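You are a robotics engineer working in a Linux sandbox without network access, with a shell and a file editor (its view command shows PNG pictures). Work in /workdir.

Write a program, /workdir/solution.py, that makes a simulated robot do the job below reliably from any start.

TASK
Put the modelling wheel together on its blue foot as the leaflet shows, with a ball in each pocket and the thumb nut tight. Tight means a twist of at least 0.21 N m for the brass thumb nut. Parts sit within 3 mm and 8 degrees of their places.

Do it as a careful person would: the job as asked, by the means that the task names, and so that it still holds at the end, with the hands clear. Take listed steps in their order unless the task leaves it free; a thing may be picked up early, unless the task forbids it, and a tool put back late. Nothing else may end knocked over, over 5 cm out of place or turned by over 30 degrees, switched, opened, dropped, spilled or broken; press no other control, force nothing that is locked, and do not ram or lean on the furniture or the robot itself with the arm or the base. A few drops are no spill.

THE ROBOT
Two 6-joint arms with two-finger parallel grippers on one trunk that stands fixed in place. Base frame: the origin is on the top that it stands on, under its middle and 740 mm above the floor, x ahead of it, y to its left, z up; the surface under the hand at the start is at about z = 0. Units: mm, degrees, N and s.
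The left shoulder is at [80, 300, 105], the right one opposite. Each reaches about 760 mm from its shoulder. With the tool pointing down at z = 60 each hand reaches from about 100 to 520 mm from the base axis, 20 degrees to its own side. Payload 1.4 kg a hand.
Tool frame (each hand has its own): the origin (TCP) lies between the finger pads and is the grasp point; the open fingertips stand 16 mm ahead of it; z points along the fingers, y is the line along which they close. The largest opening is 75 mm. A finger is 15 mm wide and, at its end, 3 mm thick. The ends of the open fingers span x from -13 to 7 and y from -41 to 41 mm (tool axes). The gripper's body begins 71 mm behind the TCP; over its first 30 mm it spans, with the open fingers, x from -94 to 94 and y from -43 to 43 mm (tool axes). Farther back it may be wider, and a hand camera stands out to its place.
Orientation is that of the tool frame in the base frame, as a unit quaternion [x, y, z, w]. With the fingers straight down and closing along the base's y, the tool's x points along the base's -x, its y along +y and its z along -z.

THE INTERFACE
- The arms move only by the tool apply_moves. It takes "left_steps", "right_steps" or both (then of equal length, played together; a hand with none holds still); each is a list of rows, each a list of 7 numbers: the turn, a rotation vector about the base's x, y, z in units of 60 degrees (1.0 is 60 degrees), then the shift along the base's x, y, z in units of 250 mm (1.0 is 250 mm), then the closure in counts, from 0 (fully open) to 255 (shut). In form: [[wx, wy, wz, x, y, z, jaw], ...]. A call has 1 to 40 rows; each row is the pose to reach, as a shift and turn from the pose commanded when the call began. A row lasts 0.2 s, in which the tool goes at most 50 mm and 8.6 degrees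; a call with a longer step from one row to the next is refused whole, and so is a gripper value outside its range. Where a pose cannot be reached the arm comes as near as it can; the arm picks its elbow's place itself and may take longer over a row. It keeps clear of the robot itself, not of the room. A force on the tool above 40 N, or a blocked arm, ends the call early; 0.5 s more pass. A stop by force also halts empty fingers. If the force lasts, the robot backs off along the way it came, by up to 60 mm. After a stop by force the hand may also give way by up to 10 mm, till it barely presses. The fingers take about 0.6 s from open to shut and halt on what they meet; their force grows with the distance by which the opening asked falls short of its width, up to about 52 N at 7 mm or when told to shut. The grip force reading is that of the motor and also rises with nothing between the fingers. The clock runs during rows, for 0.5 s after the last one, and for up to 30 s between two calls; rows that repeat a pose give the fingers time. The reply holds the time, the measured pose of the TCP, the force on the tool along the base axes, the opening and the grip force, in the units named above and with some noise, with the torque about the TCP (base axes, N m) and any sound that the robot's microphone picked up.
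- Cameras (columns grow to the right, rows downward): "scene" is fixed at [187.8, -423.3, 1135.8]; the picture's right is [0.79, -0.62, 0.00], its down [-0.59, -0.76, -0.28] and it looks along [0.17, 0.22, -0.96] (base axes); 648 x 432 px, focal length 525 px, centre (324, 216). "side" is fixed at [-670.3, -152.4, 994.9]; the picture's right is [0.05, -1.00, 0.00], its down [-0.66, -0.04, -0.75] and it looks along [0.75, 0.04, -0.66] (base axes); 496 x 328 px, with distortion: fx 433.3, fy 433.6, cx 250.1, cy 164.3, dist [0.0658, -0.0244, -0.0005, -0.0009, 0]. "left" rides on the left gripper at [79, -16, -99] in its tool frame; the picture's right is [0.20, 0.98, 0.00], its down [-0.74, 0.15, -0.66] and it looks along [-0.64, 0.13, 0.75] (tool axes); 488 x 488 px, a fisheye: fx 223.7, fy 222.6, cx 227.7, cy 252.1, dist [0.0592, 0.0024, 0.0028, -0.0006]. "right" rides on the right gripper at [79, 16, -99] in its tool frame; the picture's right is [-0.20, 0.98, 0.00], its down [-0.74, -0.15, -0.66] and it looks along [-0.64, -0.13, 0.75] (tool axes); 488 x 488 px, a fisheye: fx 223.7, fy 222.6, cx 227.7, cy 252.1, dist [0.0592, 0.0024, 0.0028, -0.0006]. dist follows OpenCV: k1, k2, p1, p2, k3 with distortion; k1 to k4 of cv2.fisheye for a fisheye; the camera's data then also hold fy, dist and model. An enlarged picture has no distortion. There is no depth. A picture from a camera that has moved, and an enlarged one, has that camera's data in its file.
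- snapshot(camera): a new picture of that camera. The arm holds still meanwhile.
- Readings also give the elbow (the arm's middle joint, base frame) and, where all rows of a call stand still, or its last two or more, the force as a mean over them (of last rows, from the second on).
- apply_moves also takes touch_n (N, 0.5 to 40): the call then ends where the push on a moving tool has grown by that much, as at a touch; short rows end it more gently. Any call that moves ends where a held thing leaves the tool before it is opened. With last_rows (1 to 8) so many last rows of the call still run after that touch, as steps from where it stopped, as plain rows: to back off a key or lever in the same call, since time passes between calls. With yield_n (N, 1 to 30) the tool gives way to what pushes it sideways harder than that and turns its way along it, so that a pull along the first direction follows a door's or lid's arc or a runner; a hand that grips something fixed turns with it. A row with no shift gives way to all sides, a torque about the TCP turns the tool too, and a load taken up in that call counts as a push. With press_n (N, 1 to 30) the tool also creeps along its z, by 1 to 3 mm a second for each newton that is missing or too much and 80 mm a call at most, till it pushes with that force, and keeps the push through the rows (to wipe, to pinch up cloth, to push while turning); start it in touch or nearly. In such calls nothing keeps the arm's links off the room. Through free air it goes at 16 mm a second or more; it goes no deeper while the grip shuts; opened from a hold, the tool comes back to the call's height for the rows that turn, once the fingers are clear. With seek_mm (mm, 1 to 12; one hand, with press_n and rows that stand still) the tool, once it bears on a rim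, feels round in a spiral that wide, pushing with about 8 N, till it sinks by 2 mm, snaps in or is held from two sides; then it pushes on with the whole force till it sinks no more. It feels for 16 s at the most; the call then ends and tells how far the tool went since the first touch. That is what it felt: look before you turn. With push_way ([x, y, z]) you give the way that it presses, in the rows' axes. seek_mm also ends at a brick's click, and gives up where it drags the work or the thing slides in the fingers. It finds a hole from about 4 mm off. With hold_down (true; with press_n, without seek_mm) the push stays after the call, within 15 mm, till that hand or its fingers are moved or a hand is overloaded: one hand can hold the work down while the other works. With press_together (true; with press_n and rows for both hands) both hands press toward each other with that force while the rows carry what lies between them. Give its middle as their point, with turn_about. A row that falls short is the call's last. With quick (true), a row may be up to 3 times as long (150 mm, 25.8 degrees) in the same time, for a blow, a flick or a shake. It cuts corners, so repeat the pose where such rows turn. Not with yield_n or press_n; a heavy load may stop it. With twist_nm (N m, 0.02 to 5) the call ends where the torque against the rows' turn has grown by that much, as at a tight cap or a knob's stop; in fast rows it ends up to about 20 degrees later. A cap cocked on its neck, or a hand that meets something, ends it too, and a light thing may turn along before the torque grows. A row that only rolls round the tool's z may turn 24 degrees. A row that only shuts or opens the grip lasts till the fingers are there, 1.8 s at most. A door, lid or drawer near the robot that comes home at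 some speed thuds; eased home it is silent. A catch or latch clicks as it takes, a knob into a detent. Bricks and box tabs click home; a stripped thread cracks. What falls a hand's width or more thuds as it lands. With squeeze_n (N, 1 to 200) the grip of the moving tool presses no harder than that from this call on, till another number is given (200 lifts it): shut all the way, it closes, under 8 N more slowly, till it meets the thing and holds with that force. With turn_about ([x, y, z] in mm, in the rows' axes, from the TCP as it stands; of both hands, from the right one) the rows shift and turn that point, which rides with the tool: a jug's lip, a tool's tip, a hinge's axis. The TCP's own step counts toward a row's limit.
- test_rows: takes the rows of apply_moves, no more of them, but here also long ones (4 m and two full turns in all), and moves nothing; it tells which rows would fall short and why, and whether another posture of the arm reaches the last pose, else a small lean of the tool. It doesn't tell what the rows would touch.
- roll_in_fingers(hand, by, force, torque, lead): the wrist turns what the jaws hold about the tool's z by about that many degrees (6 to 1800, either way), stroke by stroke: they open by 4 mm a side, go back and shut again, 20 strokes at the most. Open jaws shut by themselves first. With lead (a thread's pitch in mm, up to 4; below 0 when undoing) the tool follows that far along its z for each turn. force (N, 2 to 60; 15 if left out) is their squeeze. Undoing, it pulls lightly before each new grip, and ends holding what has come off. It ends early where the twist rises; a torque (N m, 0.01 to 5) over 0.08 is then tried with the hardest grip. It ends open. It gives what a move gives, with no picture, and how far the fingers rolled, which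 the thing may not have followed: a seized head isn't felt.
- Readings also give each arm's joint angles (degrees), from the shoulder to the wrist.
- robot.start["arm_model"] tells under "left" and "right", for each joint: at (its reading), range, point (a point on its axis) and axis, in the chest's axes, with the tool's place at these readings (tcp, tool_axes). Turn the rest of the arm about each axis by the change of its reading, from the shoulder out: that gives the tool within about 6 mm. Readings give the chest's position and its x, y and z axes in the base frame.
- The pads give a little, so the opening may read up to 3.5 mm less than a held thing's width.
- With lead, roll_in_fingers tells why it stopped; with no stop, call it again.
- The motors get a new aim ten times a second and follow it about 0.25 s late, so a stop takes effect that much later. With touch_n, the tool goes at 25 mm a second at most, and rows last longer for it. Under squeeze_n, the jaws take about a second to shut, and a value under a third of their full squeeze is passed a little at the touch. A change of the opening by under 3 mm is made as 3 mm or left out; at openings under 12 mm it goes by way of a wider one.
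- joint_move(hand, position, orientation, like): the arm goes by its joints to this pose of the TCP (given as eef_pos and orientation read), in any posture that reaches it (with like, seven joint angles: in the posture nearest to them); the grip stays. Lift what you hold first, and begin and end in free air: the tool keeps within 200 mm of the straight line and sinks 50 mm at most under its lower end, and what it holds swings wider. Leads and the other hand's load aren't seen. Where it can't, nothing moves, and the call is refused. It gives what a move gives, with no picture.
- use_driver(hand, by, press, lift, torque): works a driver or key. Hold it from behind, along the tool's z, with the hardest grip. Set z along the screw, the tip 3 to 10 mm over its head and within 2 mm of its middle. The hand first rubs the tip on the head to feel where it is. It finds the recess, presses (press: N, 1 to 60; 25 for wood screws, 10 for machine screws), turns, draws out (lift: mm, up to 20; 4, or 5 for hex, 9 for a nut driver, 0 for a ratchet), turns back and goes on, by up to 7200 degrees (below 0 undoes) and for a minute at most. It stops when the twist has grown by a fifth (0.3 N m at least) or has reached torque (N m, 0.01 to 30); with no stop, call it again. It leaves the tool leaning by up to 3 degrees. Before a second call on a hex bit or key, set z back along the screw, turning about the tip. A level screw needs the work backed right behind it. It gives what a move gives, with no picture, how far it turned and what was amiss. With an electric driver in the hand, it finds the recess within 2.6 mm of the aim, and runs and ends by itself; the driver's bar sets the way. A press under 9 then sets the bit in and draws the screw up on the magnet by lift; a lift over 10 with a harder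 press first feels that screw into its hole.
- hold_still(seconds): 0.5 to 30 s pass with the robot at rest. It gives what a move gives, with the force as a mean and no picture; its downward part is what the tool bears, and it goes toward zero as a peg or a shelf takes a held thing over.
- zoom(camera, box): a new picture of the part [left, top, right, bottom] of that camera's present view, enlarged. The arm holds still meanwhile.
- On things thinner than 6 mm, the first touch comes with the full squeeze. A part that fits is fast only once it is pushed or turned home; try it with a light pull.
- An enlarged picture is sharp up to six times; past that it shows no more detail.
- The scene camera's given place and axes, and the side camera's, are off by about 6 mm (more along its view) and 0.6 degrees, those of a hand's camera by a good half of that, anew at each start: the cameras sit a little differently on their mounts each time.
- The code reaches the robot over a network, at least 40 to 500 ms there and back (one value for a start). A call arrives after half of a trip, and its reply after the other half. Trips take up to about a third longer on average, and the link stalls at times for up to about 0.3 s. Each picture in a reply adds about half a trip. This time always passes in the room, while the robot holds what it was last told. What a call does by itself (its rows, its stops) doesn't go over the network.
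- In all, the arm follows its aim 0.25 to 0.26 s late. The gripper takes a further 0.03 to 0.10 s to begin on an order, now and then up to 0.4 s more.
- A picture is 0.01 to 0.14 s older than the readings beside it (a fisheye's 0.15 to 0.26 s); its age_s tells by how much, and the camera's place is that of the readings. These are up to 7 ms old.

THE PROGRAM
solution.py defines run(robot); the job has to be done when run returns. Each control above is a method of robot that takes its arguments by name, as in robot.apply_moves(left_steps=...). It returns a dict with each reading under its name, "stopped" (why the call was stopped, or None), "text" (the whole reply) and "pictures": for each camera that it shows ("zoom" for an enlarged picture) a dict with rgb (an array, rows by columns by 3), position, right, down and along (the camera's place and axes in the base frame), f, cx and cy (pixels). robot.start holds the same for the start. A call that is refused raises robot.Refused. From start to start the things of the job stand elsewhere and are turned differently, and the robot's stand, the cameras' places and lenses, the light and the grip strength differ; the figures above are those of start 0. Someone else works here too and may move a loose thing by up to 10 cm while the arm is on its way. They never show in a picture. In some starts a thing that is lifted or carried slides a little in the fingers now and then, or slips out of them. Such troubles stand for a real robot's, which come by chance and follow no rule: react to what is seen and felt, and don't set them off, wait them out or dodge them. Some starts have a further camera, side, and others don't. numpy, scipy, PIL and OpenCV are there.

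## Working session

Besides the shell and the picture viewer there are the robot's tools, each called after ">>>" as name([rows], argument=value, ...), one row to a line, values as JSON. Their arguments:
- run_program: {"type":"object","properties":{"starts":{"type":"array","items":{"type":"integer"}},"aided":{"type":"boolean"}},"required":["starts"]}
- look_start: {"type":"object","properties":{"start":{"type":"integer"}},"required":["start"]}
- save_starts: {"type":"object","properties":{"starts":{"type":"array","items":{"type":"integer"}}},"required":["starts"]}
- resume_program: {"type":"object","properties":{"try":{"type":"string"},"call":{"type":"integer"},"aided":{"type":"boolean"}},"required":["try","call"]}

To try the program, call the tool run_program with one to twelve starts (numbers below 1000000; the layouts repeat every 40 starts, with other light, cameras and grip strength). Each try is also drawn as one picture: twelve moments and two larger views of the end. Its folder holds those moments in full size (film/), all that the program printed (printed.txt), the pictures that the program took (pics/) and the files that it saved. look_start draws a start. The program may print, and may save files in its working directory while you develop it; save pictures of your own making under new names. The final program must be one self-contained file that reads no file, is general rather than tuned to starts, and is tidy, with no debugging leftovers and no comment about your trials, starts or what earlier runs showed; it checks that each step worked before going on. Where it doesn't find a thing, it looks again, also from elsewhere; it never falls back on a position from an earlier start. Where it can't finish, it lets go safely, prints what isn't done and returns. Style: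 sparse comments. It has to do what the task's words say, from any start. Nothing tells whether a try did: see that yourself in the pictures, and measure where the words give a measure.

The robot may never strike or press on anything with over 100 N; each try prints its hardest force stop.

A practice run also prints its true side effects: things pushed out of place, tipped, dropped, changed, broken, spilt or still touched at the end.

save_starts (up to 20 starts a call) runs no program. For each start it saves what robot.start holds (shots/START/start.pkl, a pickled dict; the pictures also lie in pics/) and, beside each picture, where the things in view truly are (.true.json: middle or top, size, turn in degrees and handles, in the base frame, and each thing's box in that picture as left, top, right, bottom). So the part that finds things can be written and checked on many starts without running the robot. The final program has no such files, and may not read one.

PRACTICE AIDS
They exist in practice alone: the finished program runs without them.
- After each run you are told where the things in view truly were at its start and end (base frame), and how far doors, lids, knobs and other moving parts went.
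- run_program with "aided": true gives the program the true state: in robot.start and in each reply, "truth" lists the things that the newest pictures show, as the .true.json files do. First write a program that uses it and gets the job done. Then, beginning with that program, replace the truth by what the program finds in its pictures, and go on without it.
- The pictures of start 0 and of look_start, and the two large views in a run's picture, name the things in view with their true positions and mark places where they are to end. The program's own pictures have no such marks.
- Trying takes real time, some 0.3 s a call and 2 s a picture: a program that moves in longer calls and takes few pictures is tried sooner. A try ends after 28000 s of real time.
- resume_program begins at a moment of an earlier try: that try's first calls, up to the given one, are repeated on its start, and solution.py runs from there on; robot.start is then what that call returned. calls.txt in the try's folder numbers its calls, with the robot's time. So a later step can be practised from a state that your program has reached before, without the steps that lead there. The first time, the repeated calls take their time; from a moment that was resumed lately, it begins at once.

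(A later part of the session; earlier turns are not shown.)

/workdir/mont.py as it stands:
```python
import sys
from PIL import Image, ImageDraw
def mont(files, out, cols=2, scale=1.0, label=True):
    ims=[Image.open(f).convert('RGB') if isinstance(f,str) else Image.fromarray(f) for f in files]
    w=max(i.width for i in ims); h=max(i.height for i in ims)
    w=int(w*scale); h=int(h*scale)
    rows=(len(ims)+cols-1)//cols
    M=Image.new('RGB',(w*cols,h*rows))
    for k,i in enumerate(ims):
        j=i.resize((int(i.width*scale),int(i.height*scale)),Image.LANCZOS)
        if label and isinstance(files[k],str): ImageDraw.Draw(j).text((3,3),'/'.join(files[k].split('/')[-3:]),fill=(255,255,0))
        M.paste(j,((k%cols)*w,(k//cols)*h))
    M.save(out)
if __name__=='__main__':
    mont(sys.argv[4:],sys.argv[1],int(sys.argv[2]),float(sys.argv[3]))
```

View /workdir/tmp/a.png

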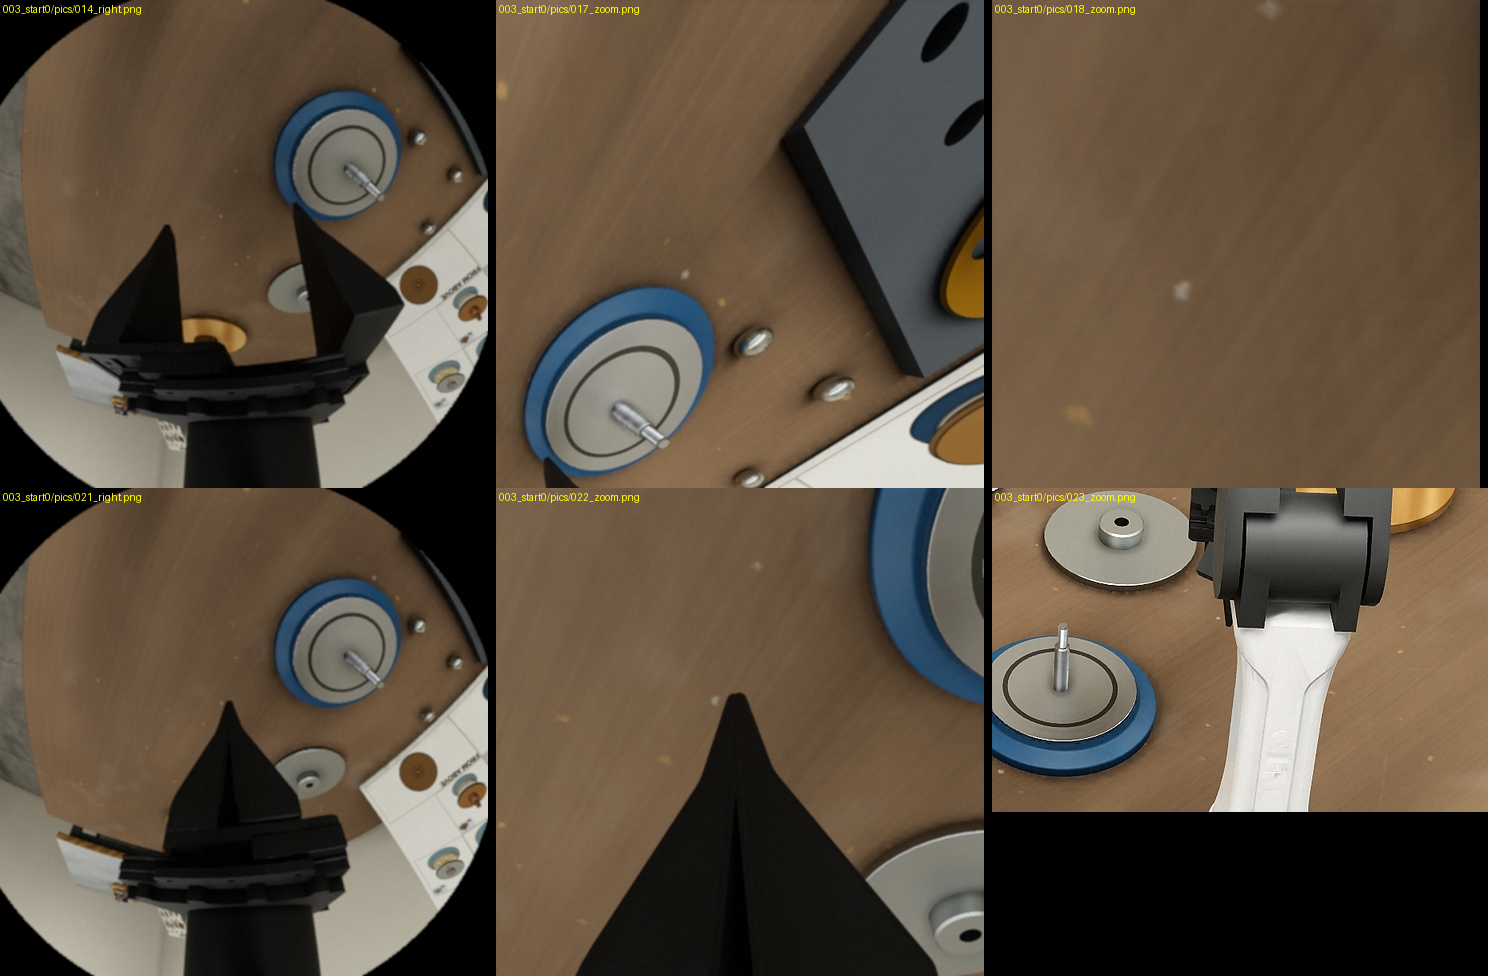

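```bash
cd /workdir; python3 - <<'EOF'
import pickle,numpy as np
from scipy.spatial.transform import Rotation as Ro
np.set_printoptions(precision=4,suppress=True,linewidth=200)
for h in ('right','left'):
    P=[];M=[];Z=[]
    for s in range(20):
        d=pickle.load(open(f'shots/{s}/start.pkl','rb'))
        m=d['arm_model'][h]; c=d['pictures'][h]
        R=np.array(m['tool_axes']).T; t=np.array(m['tcp'])+[0,0,105]
        Rc=np.array([c['right'],c['down'],c['along']]).T
        P.append(R.T@(c['position']-t)); M.append(R.T@Rc)
        pts=np.array(m['point']+[m['tcp']]); ax=np.array(m['axis']); A=R.copy()
        ref=[0,0,0,90,90,90,0]
        for j in range(7):
            if j==2: continue
            Q=Ro.from_rotvec(ax[j]/np.linalg.norm(ax[j])*np.radians(ref[j]-m['at'][j])).as_matrix()
            pts[j+1:]=(pts[j+1:]-pts[j])@Q.T+pts[j]; ax[j+1:]=ax[j+1:]@Q.T; A=Q@A
        Z.append(np.vstack([pts,ax,A]))
    print(h,np.mean(P,0),np.std(P,0));print(np.mean(M,0),np.std(M,0).max()); print(np.hstack([np.mean(Z,0),np.std(Z,0)]))
EOF
```

```text
right [ 79.1804  16.2438 -98.8068] [0.4957 0.5816 0.0988]
[[-0.2029 -0.7387 -0.6428]
 [ 0.9792 -0.1529 -0.1334]
 [ 0.0002 -0.6565  0.7544]] 0.0011318074723551705
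[[  60.     -300.      -40.9       0.        0.        0.    ]
 [  80.0002 -299.9827    0.        0.        0.0087    0.    ]
 [  80.0002 -299.9827    0.        0.        0.0087    0.    ]
 [  79.9926 -299.9821  264.0381    0.0238    0.0216    0.025 ]
 [ 324.983  -299.9795  324.0387    0.0387    0.0318    0.0391]
 [ 364.4876 -299.9885  250.0223    0.0351    0.0367    0.0428]
 [ 324.9806 -299.9843  214.7423    0.0252    0.0337    0.0323]
 [ 280.9898 -299.9949   83.7378    0.0385    0.0362    0.0381]
 [   0.        0.        1.        0.        0.        0.    ]
 [   0.        1.        0.        0.0001    0.        0.    ]
 [   0.        0.        0.        0.        0.        0.    ]
 [   0.        1.       -0.        0.0001    0.        0.    ]
 [   0.        1.       -0.        0.0001    0.        0.    ]
 [  -1.        0.       -0.        0.        0.0001    0.0001]
 [   0.       -0.       -1.        0.0001    0.0001    0.    ]
 [  -1.        0.        0.        0.        0.0001    0.0001]
 [   0.        1.       -0.        0.0001    0.        0.0001]
 [  -0.       -0.       -1.        0.0001    0.0001    0.    ]]
left [ 78.9261 -16.1962 -98.7103] [0.7064 0.5443 0.7157]
[[ 0.2028 -0.7387 -0.6428]
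 [ 0.9792  0.1531  0.133 ]
 [ 0.0001 -0.6565  0.7544]] 0.0011161710568438875
[[ 60.     300.     -40.9      0.       0.       0.    ]
 [ 80.0049 299.991    0.       0.0134   0.0152   0.    ]
 [ 80.0049 299.991    0.       0.0134   0.0152   0.    ]
 [ 79.9918 299.9812 264.0427   0.0318   0.0315   0.0279]
 [324.9926 299.9741 324.0398   0.0305   0.0354   0.0375]
 [364.4951 299.9898 250.0241   0.0362   0.0286   0.0341]
 [324.9978 300.0073 214.7378   0.0373   0.0326   0.0371]
 [280.9962 300.0042  83.7317   0.0318   0.028    0.0292]
 [  0.       0.      -1.       0.       0.       0.    ]
 [  0.       1.       0.       0.0001   0.       0.    ]
 [  0.       0.       0.       0.       0.       0.    ]
 [  0.       1.       0.       0.0001   0.       0.    ]
 [  0.       1.       0.       0.0001   0.       0.    ]
 [  1.      -0.       0.       0.       0.0001   0.0001]
 [  0.      -0.       1.       0.0001   0.0001   0.    ]
 [ -1.      -0.      -0.       0.       0.0001   0.0001]
 [  0.       1.       0.       0.0001   0.       0.0001]
 [ -0.       0.      -1.       0.0001   0.0001   0.    ]]
```

```bash
cd /workdir; df -h . | tail -1; mkdir -p src exp; cat > src/a_base.py <<'EOF'
import cv2
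import numpy as np
from scipy import ndimage
from scipy.optimize import least_squares

UP = np.array([0.0, 0.0, 1.0])
HANDS = ("right", "left")


# ---------------------------------------------------------------- geometry

def unit(v):
    v = np.asarray(v, float)
    return v / (np.linalg.norm(v, axis=-1, keepdims=True) + 1e-12)


def norm(v):
    return float(np.linalg.norm(v))


def rot(vec):
    return cv2.Rodrigues(np.asarray(vec, float).reshape(3))[0]


def rotvec(R):
    w = np.array([R[2, 1] - R[1, 2], R[0, 2] - R[2, 0], R[1, 0] - R[0, 1]]) / 2
    c = (np.trace(R[:3, :3]) - 1) / 2
    if c < -0.9:
        return cv2.Rodrigues(np.ascontiguousarray(R[:3, :3]))[0].ravel()
    return unit(w) * np.arctan2(norm(w), c)


def turn(axis, degrees):
    return rot(np.eye(3)["xyz".index(axis)] * np.radians(degrees))


def swing(a, b):
    """The shortest rotation that takes direction a to direction b."""
    w = np.cross(unit(a), unit(b))
    return rot(unit(w) * np.arctan2(norm(w), unit(a) @ unit(b)))


def angle(a, b):
    return float(np.degrees(np.arccos(np.clip(unit(a) @ unit(b), -1, 1))))


def pose(p=(0, 0, 0), R=None):
    T = np.eye(4)
    T[:3, 3] = p
    if R is not None:
        T[:3, :3] = R
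    return T


def inv(T):
    return pose(-T[:3, :3].T @ T[:3, 3], T[:3, :3].T)


def apply(T, pts):
    return np.asarray(pts, float) @ T[:3, :3].T + T[:3, 3]


def shifted(T, d):
    return pose(T[:3, 3] + d, T[:3, :3])


def small(v):
    return pose(v[:3], rot(v[3:6]))


def between(A, B, t):
    w = rotvec(B[:3, :3] @ A[:3, :3].T)
    return pose(A[:3, 3] + t * (B[:3, 3] - A[:3, 3]), rot(t * w) @ A[:3, :3])


def apart(A, B):
    return norm(A[:3, 3] - B[:3, 3]), np.degrees(norm(rotvec(B[:3, :3] @ A[:3, :3].T)))


# ---------------------------------------------------------------- arm kinematics

MOUNT = {"right": np.array([60.0, -300.0, 0.0]), "left": np.array([60.0, 300.0, 0.0])}
LINKS = np.array([[0, 0, 0], [20, 0, 105], [0, 0, 264], [245, 0, 60], [0, 0, -74], [0, 0, 0]], float)
AXES = np.array([[0, 0, 1], [0, 1, 0], [0, 1, 0], [0, 1, 0], [-1, 0, 0], [0, 0, -1]], float)
DOWNWARD = np.diag([-1.0, 1.0, -1.0])
FLANGE = pose([-44, 0, -166.3], DOWNWARD)
LIMITS = np.radians([[-145, 145], [-80, 115], [-72, 82], [-175, -3], [-85, 85], [-116, 116]])


def frames(hand, q):
    T, out = pose(MOUNT[hand]), []
    for link, axis, a in zip(LINKS, AXES, q):
        T = T @ pose(link, rot(axis * a))
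        out.append(T)
    return out + [T @ FLANGE]


def fk(hand, q):
    return frames(hand, q)[-1]


def ik(hand, T, margin=0.0):
    """Joint angles for a tool pose; None if out of range, unless margin is None."""
    F = T @ inv(FLANGE)
    w = F[:3, 3] - MOUNT[hand]
    q1 = np.arctan2(w[1], w[0])
    R = rot([0, 0, -q1]) @ F[:3, :3]
    q5 = np.arcsin(np.clip(R[1, 2], -1, 1))
    q6 = -np.arctan2(R[1, 0], R[1, 1])
    lean = np.arctan2(R[0, 2], R[2, 2])
    x = np.hypot(w[0], w[1]) + 74 * np.sin(lean) - 20
    z = w[2] + 74 * np.cos(lean) - 105
    upper, fore, d = 264.0, np.hypot(245, 60), np.hypot(x, z)
    q2 = np.arctan2(x, z) - np.arccos(np.clip((upper ** 2 + d * d - fore ** 2) / (2 * upper * d), -1, 1))
    q3 = np.arccos(np.clip((d * d - upper ** 2 - fore ** 2) / (2 * upper * fore), -1, 1)) - np.arctan2(245, 60)
    q = np.array([q1, q2, q3, lean - q2 - q3, q5, q6])
    if margin is None:
        return q
    m = np.radians(margin)
    return q if np.all(q > LIMITS[:, 0] + m) and np.all(q < LIMITS[:, 1] - m) else None


def tool_axes(heading, lean=0.0, roll=0.0):
    """Fingers down, leaning outward toward the heading, then rolled about themselves."""
    return turn("z", heading) @ turn("y", -lean) @ turn("z", roll) @ DOWNWARD


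def bearing(hand, p):
    return float(np.degrees(np.arctan2(p[1] - MOUNT[hand][1], p[0] - MOUNT[hand][0])))


def read_pose(reply, hand):
    q = unit(reply[hand + "_orientation"])
    return pose(reply[hand + "_eef_pos"], rot(unit(q[:3]) * 2 * np.arctan2(norm(q[:3]), q[3])))


def quaternion(T):
    w = rotvec(T)
    return [float(v) for v in np.append(unit(w) * np.sin(norm(w) / 2), np.cos(norm(w) / 2))]


def camera_mount(hand):
    s = 1 if hand == "right" else -1
    right, along = unit([-0.2029 * s, 0.9792, 0]), unit([-0.6428, -0.1332 * s, 0.7544])
    down = unit(np.cross(along, right))
    return pose([79.1, 16.2 * s, -98.8], np.column_stack([right, down, np.cross(right, down)]))


def camera_pose(pic):
    u, _, vt = np.linalg.svd(np.column_stack([pic["right"], pic["down"], pic["along"]]))
    return pose(pic["position"], u @ vt)


def lens_pixels(pic, xy):
    """Pixels in a camera's plain picture for undistorted image-plane points."""
    x, y = np.asarray(xy, float).T
    r = np.hypot(x, y) + 1e-9
    k = pic.get("dist")
    if k is not None and pic.get("model") == "fisheye":
        t = np.arctan(r)
        g = t * (1 + k[0] * t ** 2 + k[1] * t ** 4 + k[2] * t ** 6 + k[3] * t ** 8) / r
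        x, y = x * g, y * g
    elif k is not None:
        g = 1 + k[0] * r ** 2 + k[1] * r ** 4 + k[4] * r ** 6
        x, y = (x * g + 2 * k[2] * x * y + k[3] * (r * r + 2 * x * x),
                y * g + k[2] * (r * r + 2 * y * y) + 2 * k[3] * x * y)
    return np.column_stack([pic["f"] * x + pic["cx"], pic.get("fy", pic["f"]) * y + pic["cy"]])
EOF
cat > exp/common.py <<'EOF'

import pickle
class Mini:
    def __init__(s,robot):
        s.robot=robot; s.last=dict(robot.start); s.cmd={}; s.jaw={h:0 for h in HANDS}; s.log=[]; s.n=0
        for h in HANDS:
            T=read_pose(s.last,h); T=pose(T[:3,3]+[-10,0,3],DOWNWARD)
            s.call('joint_move',hand=h,position=list(T[:3,3]),orientation=quaternion(T)); s.cmd[h]=T
    def call(s,name,**k):
        s.n+=1
        r=getattr(s.robot,name)(**k); s.last.update(r); return r
    def run(s,h,poses,**k):
        for i in range(0,len(poses),40):
            C=s.cmd[h]; ch=poses[i:i+40]
            rows=[list(np.degrees(rotvec(T[:3,:3]@C[:3,:3].T))/60)+list((T[:3,3]-C[:3,3])/250)+[s.jaw[h]] for T in ch]
            r=s.call('apply_moves',**{h+'_steps':rows},**k); s.cmd[h]=ch[-1]
            if r['stopped']: print('STOP',r['text'])
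        return r
    def goj(s,h,T):
        q0=ik(h,s.cmd[h],None); q1=ik(h,T)
        n=1
        while True:
            ps=[fk(h,q0+(q1-q0)*k/n) for k in range(n+1)]
            if all(apart(a,b)[0]<40 and apart(a,b)[1]<8 for a,b in zip(ps,ps[1:])): break
            n+=1
        return s.run(h,ps[1:]+[ps[-1]]*2)
    def zoom(s,cam,C,pts,tag,pad=0.0):
        pc=apply(inv(C),pts)
        if pc[:,2].min()<10: return
        xy=pc[:,:2]/pc[:,2:]
        if np.abs(xy.mean(0)).max()>1.3: return
        pic=s.robot.start['pictures'][cam]; H,W=pic['rgb'].shape[:2]
        px=lens_pixels(pic,xy); lo=np.maximum(px.min(0)-pad,0); hi=np.minimum(px.max(0)+pad,[W,H])
        if (hi-lo).min()<10: return
        box=[float(v) for v in (*lo,*hi)]
        try: r=s.call('zoom',camera=cam,box=box)
        except s.robot.Refused as e: print('refused',box,e); return
        p=r['pictures']['zoom']
        s.log.append(dict(tag=tag,cam=cam,box=box,pic=p,cmd={h:s.cmd[h] for h in HANDS},read={k:v for k,v in s.last.items() if k.startswith(HANDS)}))
def cyl(c,r,z0,z1):
    a=np.linspace(0,6.28,16)
    return np.array([[c[0]+r*np.cos(t),c[1]+r*np.sin(t),z0] for t in a]+[[c[0],c[1],z1]])
EOF
cat > exp/e1.py <<'EOF'
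def run(robot):
    m=Mini(robot); tr=robot.start['truth']
    P={t['name'].split()[-1]:t for t in tr}
    foot=np.array(P['foot']['centre']); rng=np.random.default_rng(1)
    def up(h):
        T=m.cmd[h]; b=bearing(h,T[:3,3]); m.goj(h,pose([*T[:2,3],190],tool_axes(b,25)))
    up('left'); m.goj('left',pose(MOUNT['left']+[100,200,200],tool_axes(63,25)))
    up('right'); m.goj('right',pose(MOUNT['right']+[30,-230,200],tool_axes(-80,25)))
    for cam in ('scene','side'):
        C=camera_pose(robot.start['pictures'][cam])
        for n in ('foot','plate','cage','top','nut','collar'):
            t=P[n]; m.zoom(cam,C,cyl(t['centre'],t['size'][0]/2,*t['foot_top_z']),(-1,n),10)
    k=0
    for h,N in (('right',36),('left',10)):
      cnt=0
      while cnt<N:
        if h=='right':
            if cnt<20: p=foot+[rng.uniform(-90,110),rng.uniform(-100,100),0]
            else: p=np.array([rng.uniform(250,480),rng.uniform(-420,150),0])
        else: p=np.array([rng.uniform(200,450),rng.uniform(-150,200),0])
        p[2]=rng.uniform(150,200)
        T=pose(p,tool_axes(bearing(h,p)+rng.uniform(-25,25),rng.uniform(0,40),rng.uniform(-50,50)))
        if ik(h,T,2) is None: continue
        m.goj(h,T); C=read_pose(m.last,h)@camera_mount(h)
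        print(k,h,np.round(read_pose(m.last,h)[:3,3]-p,1),np.round(np.degrees(ik(h,read_pose(m.last,h),None)-ik(h,T)),2),m.last[h+'_force'])
        for n in ('foot','plate','cage','top','nut','collar'):
            t=P[n]
            if n in('nut','collar') and norm(C[:3,3]-t['centre'])>330: continue
            m.zoom(h,C,cyl(t['centre'],t['size'][0]/2,*t['foot_top_z']),(k,n),15 if n not in('nut','collar') else 25)
        k+=1; cnt+=1
      if h=='right': m.goj('right',pose(MOUNT['right']+[30,-230,200],tool_axes(-80,25)))
    pickle.dump((m.log,tr),open('log.pkl','wb'))
EOF
cat src/a_base.py exp/common.py exp/e1.py > solution.py
python3 - <<'EOF'
exec(open('/workdir/src/a_base.py').read())
rng=np.random.default_rng(0)
for i in range(4):
    q=np.radians([20,10,-10,-30,20,40])+rng.normal(size=6)*.2
    print(np.abs(ik('right',fk('right',q),None)-q).max())
print(fk('right',np.radians([.25,24.89,72.72-90,82.19-90,89.62-90,-.22])).round(3))
EOF
```

```text
/dev/vda        252G  1.5G   80G   2% /
3.3306690738754696e-16
2.220446049250313e-16
3.3306690738754696e-16
3.3306690738754696e-16
[[-1.00000e+00 -8.00000e-03  3.00000e-03  3.98732e+02]
 [-8.00000e-03  1.00000e+00  7.00000e-03 -2.97588e+02]
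 [-4.00000e-03  7.00000e-03 -1.00000e+00  1.31056e+02]
 [ 0.00000e+00  0.00000e+00  0.00000e+00  1.00000e+00]]
```

>>> run_program(starts=[6,7,9], aided=true)

```text
start 6: the program ran to its end; ended at 146 s after 198 calls; force stops 0; side effects: none; picture: runs/004_start6/film.png
truly, at the start (base frame, mm): brass ball cage middle [415.0, 35.0, 24.0], turned -90.0 degrees; steel ball middle [212.0, 103.0, 10.0], turned -55.0 degrees; steel ball middle [495.0, -90.0, 10.0], turned 172.0 degrees; steel ball middle [214.0, -3.0, 10.0], turned -132.0 degrees; steel ball middle [437.0, 183.0, 24.0], turned 14.0 degrees; steel ball middle [435.0, -180.0, 10.0], turned 123.0 degrees; steel ball middle [279.0, 309.0, 10.0], turned -41.0 degrees; aluminium turning plate middle [235.0, -376.0, 12.0], turned 105.0 degrees; steel collar middle [314.0, 256.0, 5.0], turned 104.0 degrees; round plywood top middle [514.0, -505.0, 48.0], turned -46.0 degrees; brass thumb nut middle [159.0, -55.0, 6.0], turned 71.0 degrees; iron wheel foot middle [280.0, -180.0, 44.0], turned -90.0 degrees; bearing board middle [368.0, 72.0, 13.0], turned -90.0 degrees; leaflet middle [651.0, -91.0, 133.0], turned -90.0 degrees
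truly, at the end (base frame, mm): brass ball cage middle [415.0, 35.0, 24.0], turned -90.0 degrees; steel ball middle [212.0, 103.0, 10.0], turned -55.0 degrees; steel ball middle [495.0, -90.0, 10.0], turned 172.0 degrees; steel ball middle [214.0, -3.0, 10.0], turned -132.0 degrees; steel ball middle [437.0, 183.0, 24.0], turned 14.0 degrees; steel ball middle [435.0, -180.0, 10.0], turned 123.0 degrees; steel ball middle [279.0, 309.0, 10.0], turned -41.0 degrees; aluminium turning plate middle [235.0, -376.0, 12.0], turned 105.0 degrees; steel collar middle [314.0, 256.0, 5.0], turned 104.0 degrees; round plywood top middle [514.0, -505.0, 48.0], turned -46.0 degrees; brass thumb nut middle [159.0, -55.0, 6.0], turned 71.0 degrees; bearing board middle [368.0, 72.0, 13.0], turned -90.0 degrees; iron wheel foot middle [280.0, -180.0, 44.0], turned -90.0 degrees; leaflet middle [651.0, -91.0, 133.0], turned -90.0 degrees
, 0.7]
15 right [-0.5  0.8 -0.7] [ 0.11 -0.09  0.27 -0.23 -0.11 -0.11] [0.2, 0.5, 0.0]
16 right [ 0.7  0.1 -0.5] [-0.12 -0.06  0.18 -0.32 -0.17  0.12] [-1.5, -0.5, -0.5]
17 right [-0.4 -1.5  1.6] [-0.18  0.07 -0.47  0.54  0.11 -0.35] [1.3, 0.9, 0.8]
18 right [-0.2  1.6  3.3] [ 0.17  0.21 -0.96  0.61 -0.15  0.08] [-1.7, -0.6, -1.3]
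19 right [2.1 3.1 1.4] [ 0.44  0.38 -0.53 -0.23 -0.07  0.65] [0.1, 1.1, 0.3]
20 right [-0.3 -4.1 -0.6] [-0.42 -0.23  0.45  0.02  0.19 -0.53] [-1.0, -0.1, -0.4]
21 right [ 0.9 -1.9  0.5] [-0.26 -0.   -0.15  0.29  0.02  0.08] [-0.6, -1.3, -1.6]
22 right [1.7 1.7 0.4] [-0.12  0.35 -0.38 -0.19 -0.35  0.24] [0.1, 0.6, 1.4]
23 right [ 0.1  0.3 -0.2] [ 0.01 -0.29  0.53 -0.44 -0.14 -0.4 ] [0.6, 0.6, 0.4]
24 right [ 0.2 -0.7 -0.1] [-0.05  0.24 -0.31  0.4   0.05 -0.29] [0.3, 0.3, 0.1]
25 right [ 1.6 -1.7  1.6] [-0.14  0.14 -0.43 -0.02  0.35  0.25] [-0.9, 0.2, -0.7]
26 right [1.4 1.3 1.1] [-0.22 -0.03 -0.16 -0.33 -0.56 -0.3 ] [-1.7, -1.0, -0.5]
27 right [-2.1  1.   1.9] [ 0.28 -0.29 -0.32  0.63  0.13  0.62] [-0.6, -0.3, 0.7]
28 right [-4.7 -0.1  0.3] [ 0.32 -0.81  1.09 -0.05 -0.02 -0.19] [-1.2, -0.8, 0.0]
29 right [0.4 0.2 0.8] [ 0.27 -0.14 -0.05 -0.15  0.37  0.57] [0.4, -0.5, 0.7]
30 right [-1.9 -1.3  0.9] [ 0.09 -0.13 -0.1   0.6   0.19  0.09] [-1.0, -0.7, -0.5]
31 right [ 0.3  0.5 -0.1] [-0.05 -0.25  0.19 -0.32 -0.19  0.23] [0.0, 0.4, 0.2]
32 right [-2.5 -0.7  0.7] [ 0.25 -0.62  0.71  0.03  0.56 -0.06] [-0.5, 0.1, 0.5]
33 right [1.2 1.3 0.6] [-0.09 -0.06 -0.06 -0.33 -0.43  0.06] [-0.9, 0.5, -0.8]
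34 right [-0.8 -1.1 -0.3] [-0.08 -0.1   0.1  -0.02  0.29 -0.21] [-0.2, 0.0, 0.1]
35 right [-0.8  0.6 -0.7] [-0.16 -0.35  0.57 -0.42 -0.55  0.05] [-1.3, 0.1, 0.0]
36 left [-0.7  0.8  0.1] [ 0.25 -0.29  0.26 -0.05  0.64 -0.08] [0.1, 1.6, -1.5]
37 left [-1.3  3.   0.5] [ 0.14 -0.56  0.72 -0.05 -0.24 -0.14] [-1.0, 1.5, -0.7]
38 left [-0.7  0.8 -0.6] [ 0.07  0.15 -0.19  0.42  0.15  0.44] [0.9, -0.8, 0.4]
39 left [0.1 0.4 0.6] [ 0.01 -0.24  0.16 -0.13 -0.19 -0.37] [-1.3, 1.0, -0.3]
40 left [-2.4  1.6 -0.3] [-0.1  -0.51  0.81 -0.02  0.04  0.06] [-1.7, 2.3, -1.9]
41 left [ 0.6  0.  -0.5] [ 0.    0.36 -0.54  0.53 -0.22 -0.33] [0.0, -1.4, 0.0]
42 left [ 0.8 -1.  -0.5] [-0.01 -0.    0.12 -0.4   0.08  0.2 ] [0.0, -1.0, 0.0]
43 left [-2.6  0.5 -0.3] [-0.14 -0.28  0.46 -0.02  0.28 -0.36] [-0.5, 1.6, -0.1]
44 left [-2.  -1.2  0.7] [-0.36  0.05 -0.24  0.37  0.12 -0.4 ] [-0.2, 0.3, 0.1]
45 left [0.6 0.8 0.6] [ 0.06  0.26 -0.44  0.49 -0.27 -0.32] [0.2, 0.4, -1.3]

start 7: the program ran to its end; ended at 174 s after 172 calls; force stops 0; side effects: none; picture: runs/004_start7/film.png
truly, at the start (base frame, mm): brass ball cage middle [415.0, 135.0, 24.0], turned -90.0 degrees; steel ball middle [469.0, 231.0, 24.0], turned 114.0 degrees; steel ball middle [195.0, 102.0, 10.0], turned -27.0 degrees; steel ball middle [255.0, 312.0, 10.0], turned 58.0 degrees; steel ball middle [487.0, 43.0, 10.0], turned -133.0 degrees; steel ball middle [227.0, 44.0, 10.0], turned 166.0 degrees; steel ball middle [322.0, -220.0, 10.0], turned -169.0 degrees; aluminium turning plate middle [246.0, -421.0, 12.0], turned 50.0 degrees; steel collar middle [313.0, 317.0, 5.0], turned 171.0 degrees; round plywood top middle [566.0, -392.0, 48.0], turned 160.0 degrees; brass thumb nut middle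 [239.0, 240.0, 14.0], turned 96.0 degrees; bearing board middle [368.0, 172.0, 13.0], turned -90.0 degrees; iron wheel foot middle [280.0, -80.0, 44.0], turned -90.0 degrees; leaflet middle [644.0, -35.0, 133.0], turned -84.0 degrees
truly, at the end (base frame, mm): brass ball cage middle [415.0, 135.0, 24.0], turned -90.0 degrees; steel ball middle [469.0, 231.0, 24.0], turned 114.0 degrees; steel ball middle [195.0, 102.0, 10.0], turned -27.0 degrees; steel ball middle [255.0, 312.0, 10.0], turned 58.0 degrees; steel ball middle [487.0, 43.0, 10.0], turned -133.0 degrees; steel ball middle [227.0, 44.0, 10.0], turned 166.0 degrees; steel ball middle [322.0, -220.0, 10.0], turned -169.0 degrees; aluminium turning plate middle [246.0, -421.0, 12.0], turned 50.0 degrees; steel collar middle [313.0, 317.0, 5.0], turned 171.0 degrees; round plywood top middle [566.0, -392.0, 48.0], turned 160.0 degrees; brass thumb nut middle [239.0, 240.0, 14.0], turned 96.0 degrees; iron wheel foot middle [280.0, -80.0, 44.0], turned -90.0 degrees; bearing board middle [368.0, 172.0, 13.0], turned -90.0 degrees; leaflet middle [644.0, -35.0, 133.0], turned -84.0 degrees
ight [-0.4 -0.9  1.4] [-0.14 -0.61  0.59 -0.5  -0.3  -0.7 ] [-0.7, -0.7, -1.4]
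16 right [-0.   1.2 -0. ] [ 0.04 -0.52  0.73 -0.8  -0.19  0.29] [0.6, 0.0, 1.2]
17 right [-1.8 -1.  -0.3] [ 0.18 -0.16  0.13  0.34  0.3  -0.21] [0.7, 0.4, 0.6]
18 right [ 0.3 -0.5  3.2] [-0.1  -0.17 -0.47  0.29 -0.15 -0.53] [-0.3, -0.1, -0.3]
19 right [-2.1  0.8  0.4] [ 0.5   0.02 -0.11  0.32  0.17  0.89] [-0.1, 1.0, 0.9]
20 right [0.6 0.1 0.1] [ 0.13  0.06 -0.16 -0.02  0.32 -0.11] [-1.5, -0.7, -0.1]
21 right [-1.  -0.1  0.4] [ 0.13 -0.   -0.15  0.31  0.25  0.42] [-1.2, -1.1, 0.6]
22 right [-2.   0.6 -0.3] [ 0.11 -0.05  0.02  0.28 -0.3   0.37] [1.0, -0.2, 0.3]
23 right [-0.1  1.   0.7] [ 0.1  -0.39  0.51 -0.54 -0.09 -0.32] [-0.1, 0.4, 0.1]
24 right [-0.3 -1.8 -2.5] [-0.16  0.07  0.33 -0.02  0.05 -0.51] [0.3, 1.1, 0.8]
25 right [ 2.4 -0.4  0.3] [-0.06  0.27 -0.31 -0.28  0.1   0.14] [-1.0, -0.3, -1.3]
26 right [-0.3 -0.1  1.1] [ 0.06 -0.66  0.8  -0.65 -0.03 -0.46] [-0.8, -1.6, -1.0]
27 right [-2.8  1.7  0.3] [ 0.52 -0.08 -0.21  0.8   0.2   0.75] [0.7, 0.9, 0.3]
28 right [1.1 1.6 1.5] [ 0.15  0.28 -0.67  0.07  0.2  -0.09] [-1.5, -1.5, -1.3]
29 right [0.1 0.2 0.7] [ 0.21 -0.07 -0.08 -0.04  0.29  0.62] [0.5, -0.5, 0.2]
30 right [-1.4 -2.3 -1.3] [-0.17 -0.48  0.78 -0.22  0.02 -0.39] [-0.5, -0.4, -0.9]
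31 right [-3.2 -0.7 -0.9] [-0.42 -0.14  0.15  0.59 -0.35 -0.05] [0.6, 0.2, 0.5]
32 right [-2.2 -2.1  0. ] [ 0.08 -1.31  2.14 -0.95  0.44 -0.29] [-2.1, -1.6, -0.7]
33 right [ 0.2 -0.5  1.1] [-0.42 -0.15 -0.1   0.06 -0.42 -0.04] [1.3, 0.5, 0.2]
34 right [-2.2  0.4 -0.1] [ 0.03 -0.25  0.13  0.32  0.13 -0.44] [1.0, 0.3, 0.1]
35 right [0.1 0.9 0. ] [-0.09 -0.21  0.25 -0.34 -0.37  0.33] [-0.9, -0.6, -0.2]
36 left [-0.7  0.2  0.3] [ 0.04 -0.11  0.03  0.07  0.24 -0.16] [0.7, -0.4, 0.0]
37 left [-0.7 -0.1 -0.3] [-0.18 -0.6   1.07 -0.86 -0.33 -0.22] [-2.1, 0.5, -1.0]
38 left [-0.9 -0.1 -1.2] [ 0.05  0.03  0.17 -0.05  0.38  0.38] [0.4, 0.5, -0.1]
39 left [1.9 0.9 0.6] [ 0.3  -0.06 -0.05 -0.11 -0.07  0.16] [-1.2, 0.8, -1.2]
40 left [ 1.2 -0.7  1.4] [ 0.13  0.12 -0.46 -0.03  0.3   0.56] [-0.9, 1.9, -0.5]
41 left [-0.6  1.4 -2.2] [-0.16 -0.02  0.31  0.05 -0.42 -0.42] [1.1, -0.5, 0.7]
42 left [-1.  -0.6 -0.4] [-0.04 -0.28  0.46 -0.39  0.4   0.25] [-1.7, 0.1, -1.0]
43 left [-1.7  0.6 -1.3] [-0.02 -0.28  0.69 -0.26  0.35 -0.1 ] [-1.8, 1.6, -0.6]
44 left [-2.2 -1.1 -2.7] [-0.36 -0.09  0.65 -0.36  0.08 -0.66] [0.8, -0.9, 1.3]
45 left [ 0.4 -0.2  0.3] [-0.13 -0.03  0.04 -0.15 -0.4  -0.21] [-0.3, 1.3, -0.3]

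start 9: the program ran to its end; ended at 163 s after 196 calls; force stops 0; side effects: none; picture: runs/004_start9/film.png
truly, at the start (base frame, mm): brass ball cage middle [415.0, 35.0, 24.0], turned -90.0 degrees; steel ball middle [231.0, 85.0, 10.0], turned 150.0 degrees; steel ball middle [188.0, 91.0, 10.0], turned -2.0 degrees; steel ball middle [332.0, 223.0, 10.0], turned 51.0 degrees; steel ball middle [416.0, -222.0, 10.0], turned 103.0 degrees; steel ball middle [393.0, -147.0, 10.0], turned -170.0 degrees; steel ball middle [489.0, -261.0, 10.0], turned -45.0 degrees; aluminium turning plate middle [209.0, -429.0, 12.0], turned 67.0 degrees; steel collar middle [421.0, -88.0, 5.0], turned 1.0 degrees; round plywood top middle [485.0, -572.0, 48.0], turned 139.0 degrees; brass thumb nut middle [399.0, 176.0, 20.0], turned 124.0 degrees; iron wheel foot middle [280.0, -180.0, 44.0], turned -90.0 degrees; bearing board middle [368.0, 72.0, 13.0], turned -90.0 degrees; leaflet middle [657.0, -179.0, 133.0], turned -93.0 degrees
truly, at the end (base frame, mm): brass ball cage middle [415.0, 35.0, 24.0], turned -90.0 degrees; steel ball middle [231.0, 85.0, 10.0], turned 150.0 degrees; steel ball middle [188.0, 91.0, 10.0], turned -2.0 degrees; steel ball middle [332.0, 223.0, 10.0], turned 51.0 degrees; steel ball middle [416.0, -222.0, 10.0], turned 103.0 degrees; steel ball middle [393.0, -147.0, 10.0], turned -170.0 degrees; steel ball middle [489.0, -261.0, 10.0], turned -45.0 degrees; aluminium turning plate middle [209.0, -429.0, 12.0], turned 67.0 degrees; steel collar middle [421.0, -88.0, 5.0], turned 1.0 degrees; round plywood top middle [485.0, -572.0, 48.0], turned 139.0 degrees; brass thumb nut middle [399.0, 176.0, 20.0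], turned 124.0 degrees; bearing board middle [368.0, 72.0, 13.0], turned -90.0 degrees; iron wheel foot middle [280.0, -180.0, 44.0], turned -90.0 degrees
 0.5  1.5 -0.4] [ 0.28  0.06  0.06 -0.31  0.14 -0.11] [-1.1, -0.5, -0.8]
16 right [-0.9  1.4  0.3] [ 0.08 -0.31  0.31 -0.19 -0.24  0.46] [-2.1, -0.7, -1.0]
17 right [-1.6 -1.5 -1.2] [-0.16 -0.05  0.21  0.25  0.07 -0.43] [0.5, 0.1, 1.0]
18 right [0.1 0.5 0.7] [ 0.14 -0.11 -0.02 -0.11  0.13 -0.1 ] [-1.0, 0.3, -0.8]
19 right [ 0.6  1.4 -1.2] [ 0.08 -0.11  0.34 -0.52 -0.17  0.41] [0.4, -0.5, -1.0]
20 right [ 1.2  0.1 -1.2] [ 0.03  0.18 -0.02 -0.23  0.15 -0.19] [-1.9, -1.6, -0.6]
21 right [2.2 1.4 1.4] [-0.02  0.66 -1.37  0.49  0.17  0.2 ] [-1.6, -1.0, -0.5]
22 right [-1.2 -1.6  0.1] [-0.38 -0.1  -0.02  0.38 -0.28  0.12] [1.4, 0.8, 1.5]
23 right [-2.6  0.5 -0.9] [ 0.26 -0.6   1.18 -0.51 -0.07  0.08] [1.3, 1.0, -0.2]
24 right [-0.6 -1.3 -0.3] [-0.08  0.01 -0.09  0.41  0.07 -0.2 ] [0.8, -0.4, 0.7]
25 right [ 0.2 -0.9  0.1] [-0.16 -0.37  0.58 -0.63 -0.04  0.2 ] [-1.6, 0.0, 0.2]
26 right [ 1.1 -0.4 -0.8] [-0.18 -0.32  0.72 -0.69 -0.14 -0.27] [-0.4, -0.5, -0.3]
27 right [-1.1  2.7 -0.1] [ 0.68  0.03 -0.08  0.3   0.09  0.57] [-0.1, 0.2, 1.3]
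28 right [-0.1  0.5  1.6] [ 0.1  -0.1  -0.15  0.01  0.12 -0.11] [-2.2, -0.4, -0.8]
29 right [ 0.1  0.  -0.4] [ 0.05 -0.01  0.12 -0.13  0.07  0.11] [0.5, 0.2, 0.9]
30 right [-1.2 -1.4  0.8] [-0.04 -0.28  0.1   0.26  0.04 -0.26] [-0.3, 0.0, -0.2]
31 right [-2.2  1.5 -0.7] [ 0.41 -0.15  0.17  0.32  0.03  0.6 ] [0.6, 0.8, 1.0]
32 right [-0.4 -0.3  1.7] [ 0.06 -0.11 -0.24  0.22  0.15 -0.34] [-2.6, -0.6, -0.7]
33 right [0.6 1.  1.7] [-0.15  0.25 -0.58  0.35 -0.44  0.22] [1.3, 0.2, 1.0]
34 right [-1.4 -0.8  0.5] [-0.17  0.23 -0.42  0.64  0.08 -0.44] [1.1, 0.5, 0.8]
35 right [ 0.   1.7 -0.7] [ 0.16 -0.26  0.46 -0.57 -0.17  0.57] [-0.4, 0.0, -0.3]
36 left [-1.6 -0.8  1.2] [-0.13 -0.09 -0.21  0.14  0.24 -0.4 ] [0.1, 0.8, -0.9]
37 left [-0.9  0.3  0.8] [-0.17 -0.36  0.41 -0.22 -0.39 -0.35] [-1.2, 0.4, -1.5]
38 left [-1.6  0.4 -0.4] [ 0.   -0.08  0.08  0.24  0.28  0.35] [1.6, -0.8, 0.4]
39 left [ 0.4 -0.5 -0.5] [ 0.01  0.1  -0.   -0.12 -0.08 -0.39] [1.7, -1.0, 0.3]
40 left [-0.7  0.8  1.7] [ 0.15 -0.19 -0.11  0.25  0.48  0.24] [-2.5, 1.4, -1.3]
41 left [ 1.4  0.6 -1.5] [ 0.11  0.28 -0.21  0.3  -0.22 -0.11] [0.6, -2.0, 0.2]
42 left [-0.5 -0.4  0.9] [-0.12 -0.06 -0.14  0.08  0.02  0.1 ] [-0.8, 1.3, -0.7]
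43 left [-1.2  0.3  1. ] [ 0.07 -0.02 -0.22  0.34  0.44 -0.18] [-1.1, 1.6, -0.3]
44 left [-1.8  0.6  0.4] [ 0.1  -0.08 -0.11  0.47  0.46 -0.05] [-0.3, -0.5, 1.3]
45 left [-0.1  2.6  0.7] [ 0.05 -0.47  0.39  0.06 -0.35 -0.31] [-0.4, 0.9, -1.4]
```

```bash
cd /workdir
python3 - <<'EOF'
import pickle,numpy as np
from mont import mont
log,tr=pickle.load(open('runs/004_start6/log.pkl','rb'))
log9,tr=pickle.load(open('runs/004_start9/log.pkl','rb'))
print([(i,e['tag']) for i,e in enumerate(log)][:60])
ims=[e['pic']['rgb'] for e in log[6:12]]
def best(L,n,k):
    c=[e for e in L if e['tag'][1]==n and e['tag'][0]>=0]
    c.sort(key=lambda e:np.hypot(e['pic']['cx']-244,e['pic']['cy']-244)/e['pic']['f'])
    return [e['pic']['rgb'] for e in c[:k]]
for n in ('foot','plate','cage','top','nut','collar'): ims+=best(log9,n,1)
mont(ims,'tmp/a.png',3,1)
EOF
```

```text
[(0, (-1, 'foot')), (1, (-1, 'plate')), (2, (-1, 'cage')), (3, (-1, 'top')), (4, (-1, 'nut')), (5, (-1, 'collar')), (6, (-1, 'foot')), (7, (-1, 'plate')), (8, (-1, 'cage')), (9, (-1, 'top')), (10, (-1, 'nut')), (11, (-1, 'collar')), (12, (0, 'foot')), (13, (0, 'cage')), (14, (0, 'nut')), (15, (1, 'cage')), (16, (1, 'top')), (17, (2, 'foot')), (18, (2, 'cage')), (19, (2, 'nut')), (20, (3, 'foot')), (21, (3, 'cage')), (22, (4, 'foot')), (23, (4, 'cage')), (24, (5, 'foot')), (25, (5, 'cage')), (26, (5, 'nut')), (27, (6, 'foot')), (28, (6, 'cage')), (29, (6, 'top')), (30, (7, 'foot')), (31, (7, 'cage')), (32, (7, 'nut')), (33, (8, 'foot')), (34, (8, 'cage')), (35, (8, 'top')), (36, (9, 'foot')), (37, (9, 'plate')), (38, (9, 'cage')), (39, (9, 'top')), (40, (10, 'cage')), (41, (10, 'top')), (42, (11, 'foot')), (43, (11, 'cage')), (44, (11, 'top')), (45, (12, 'plate')), (46, (12, 'top')), (47, (13, 'foot')), (48, (13, 'plate')),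 (49, (13, 'top')), (50, (14, 'foot')), (51, (14, 'cage')), (52, (14, 'nut')), (53, (15, 'foot')), (54, (15, 'cage')), (55, (15, 'top')), (56, (16, 'cage')), (57, (16, 'top')), (58, (17, 'cage')), (59, (17, 'top'))]
```

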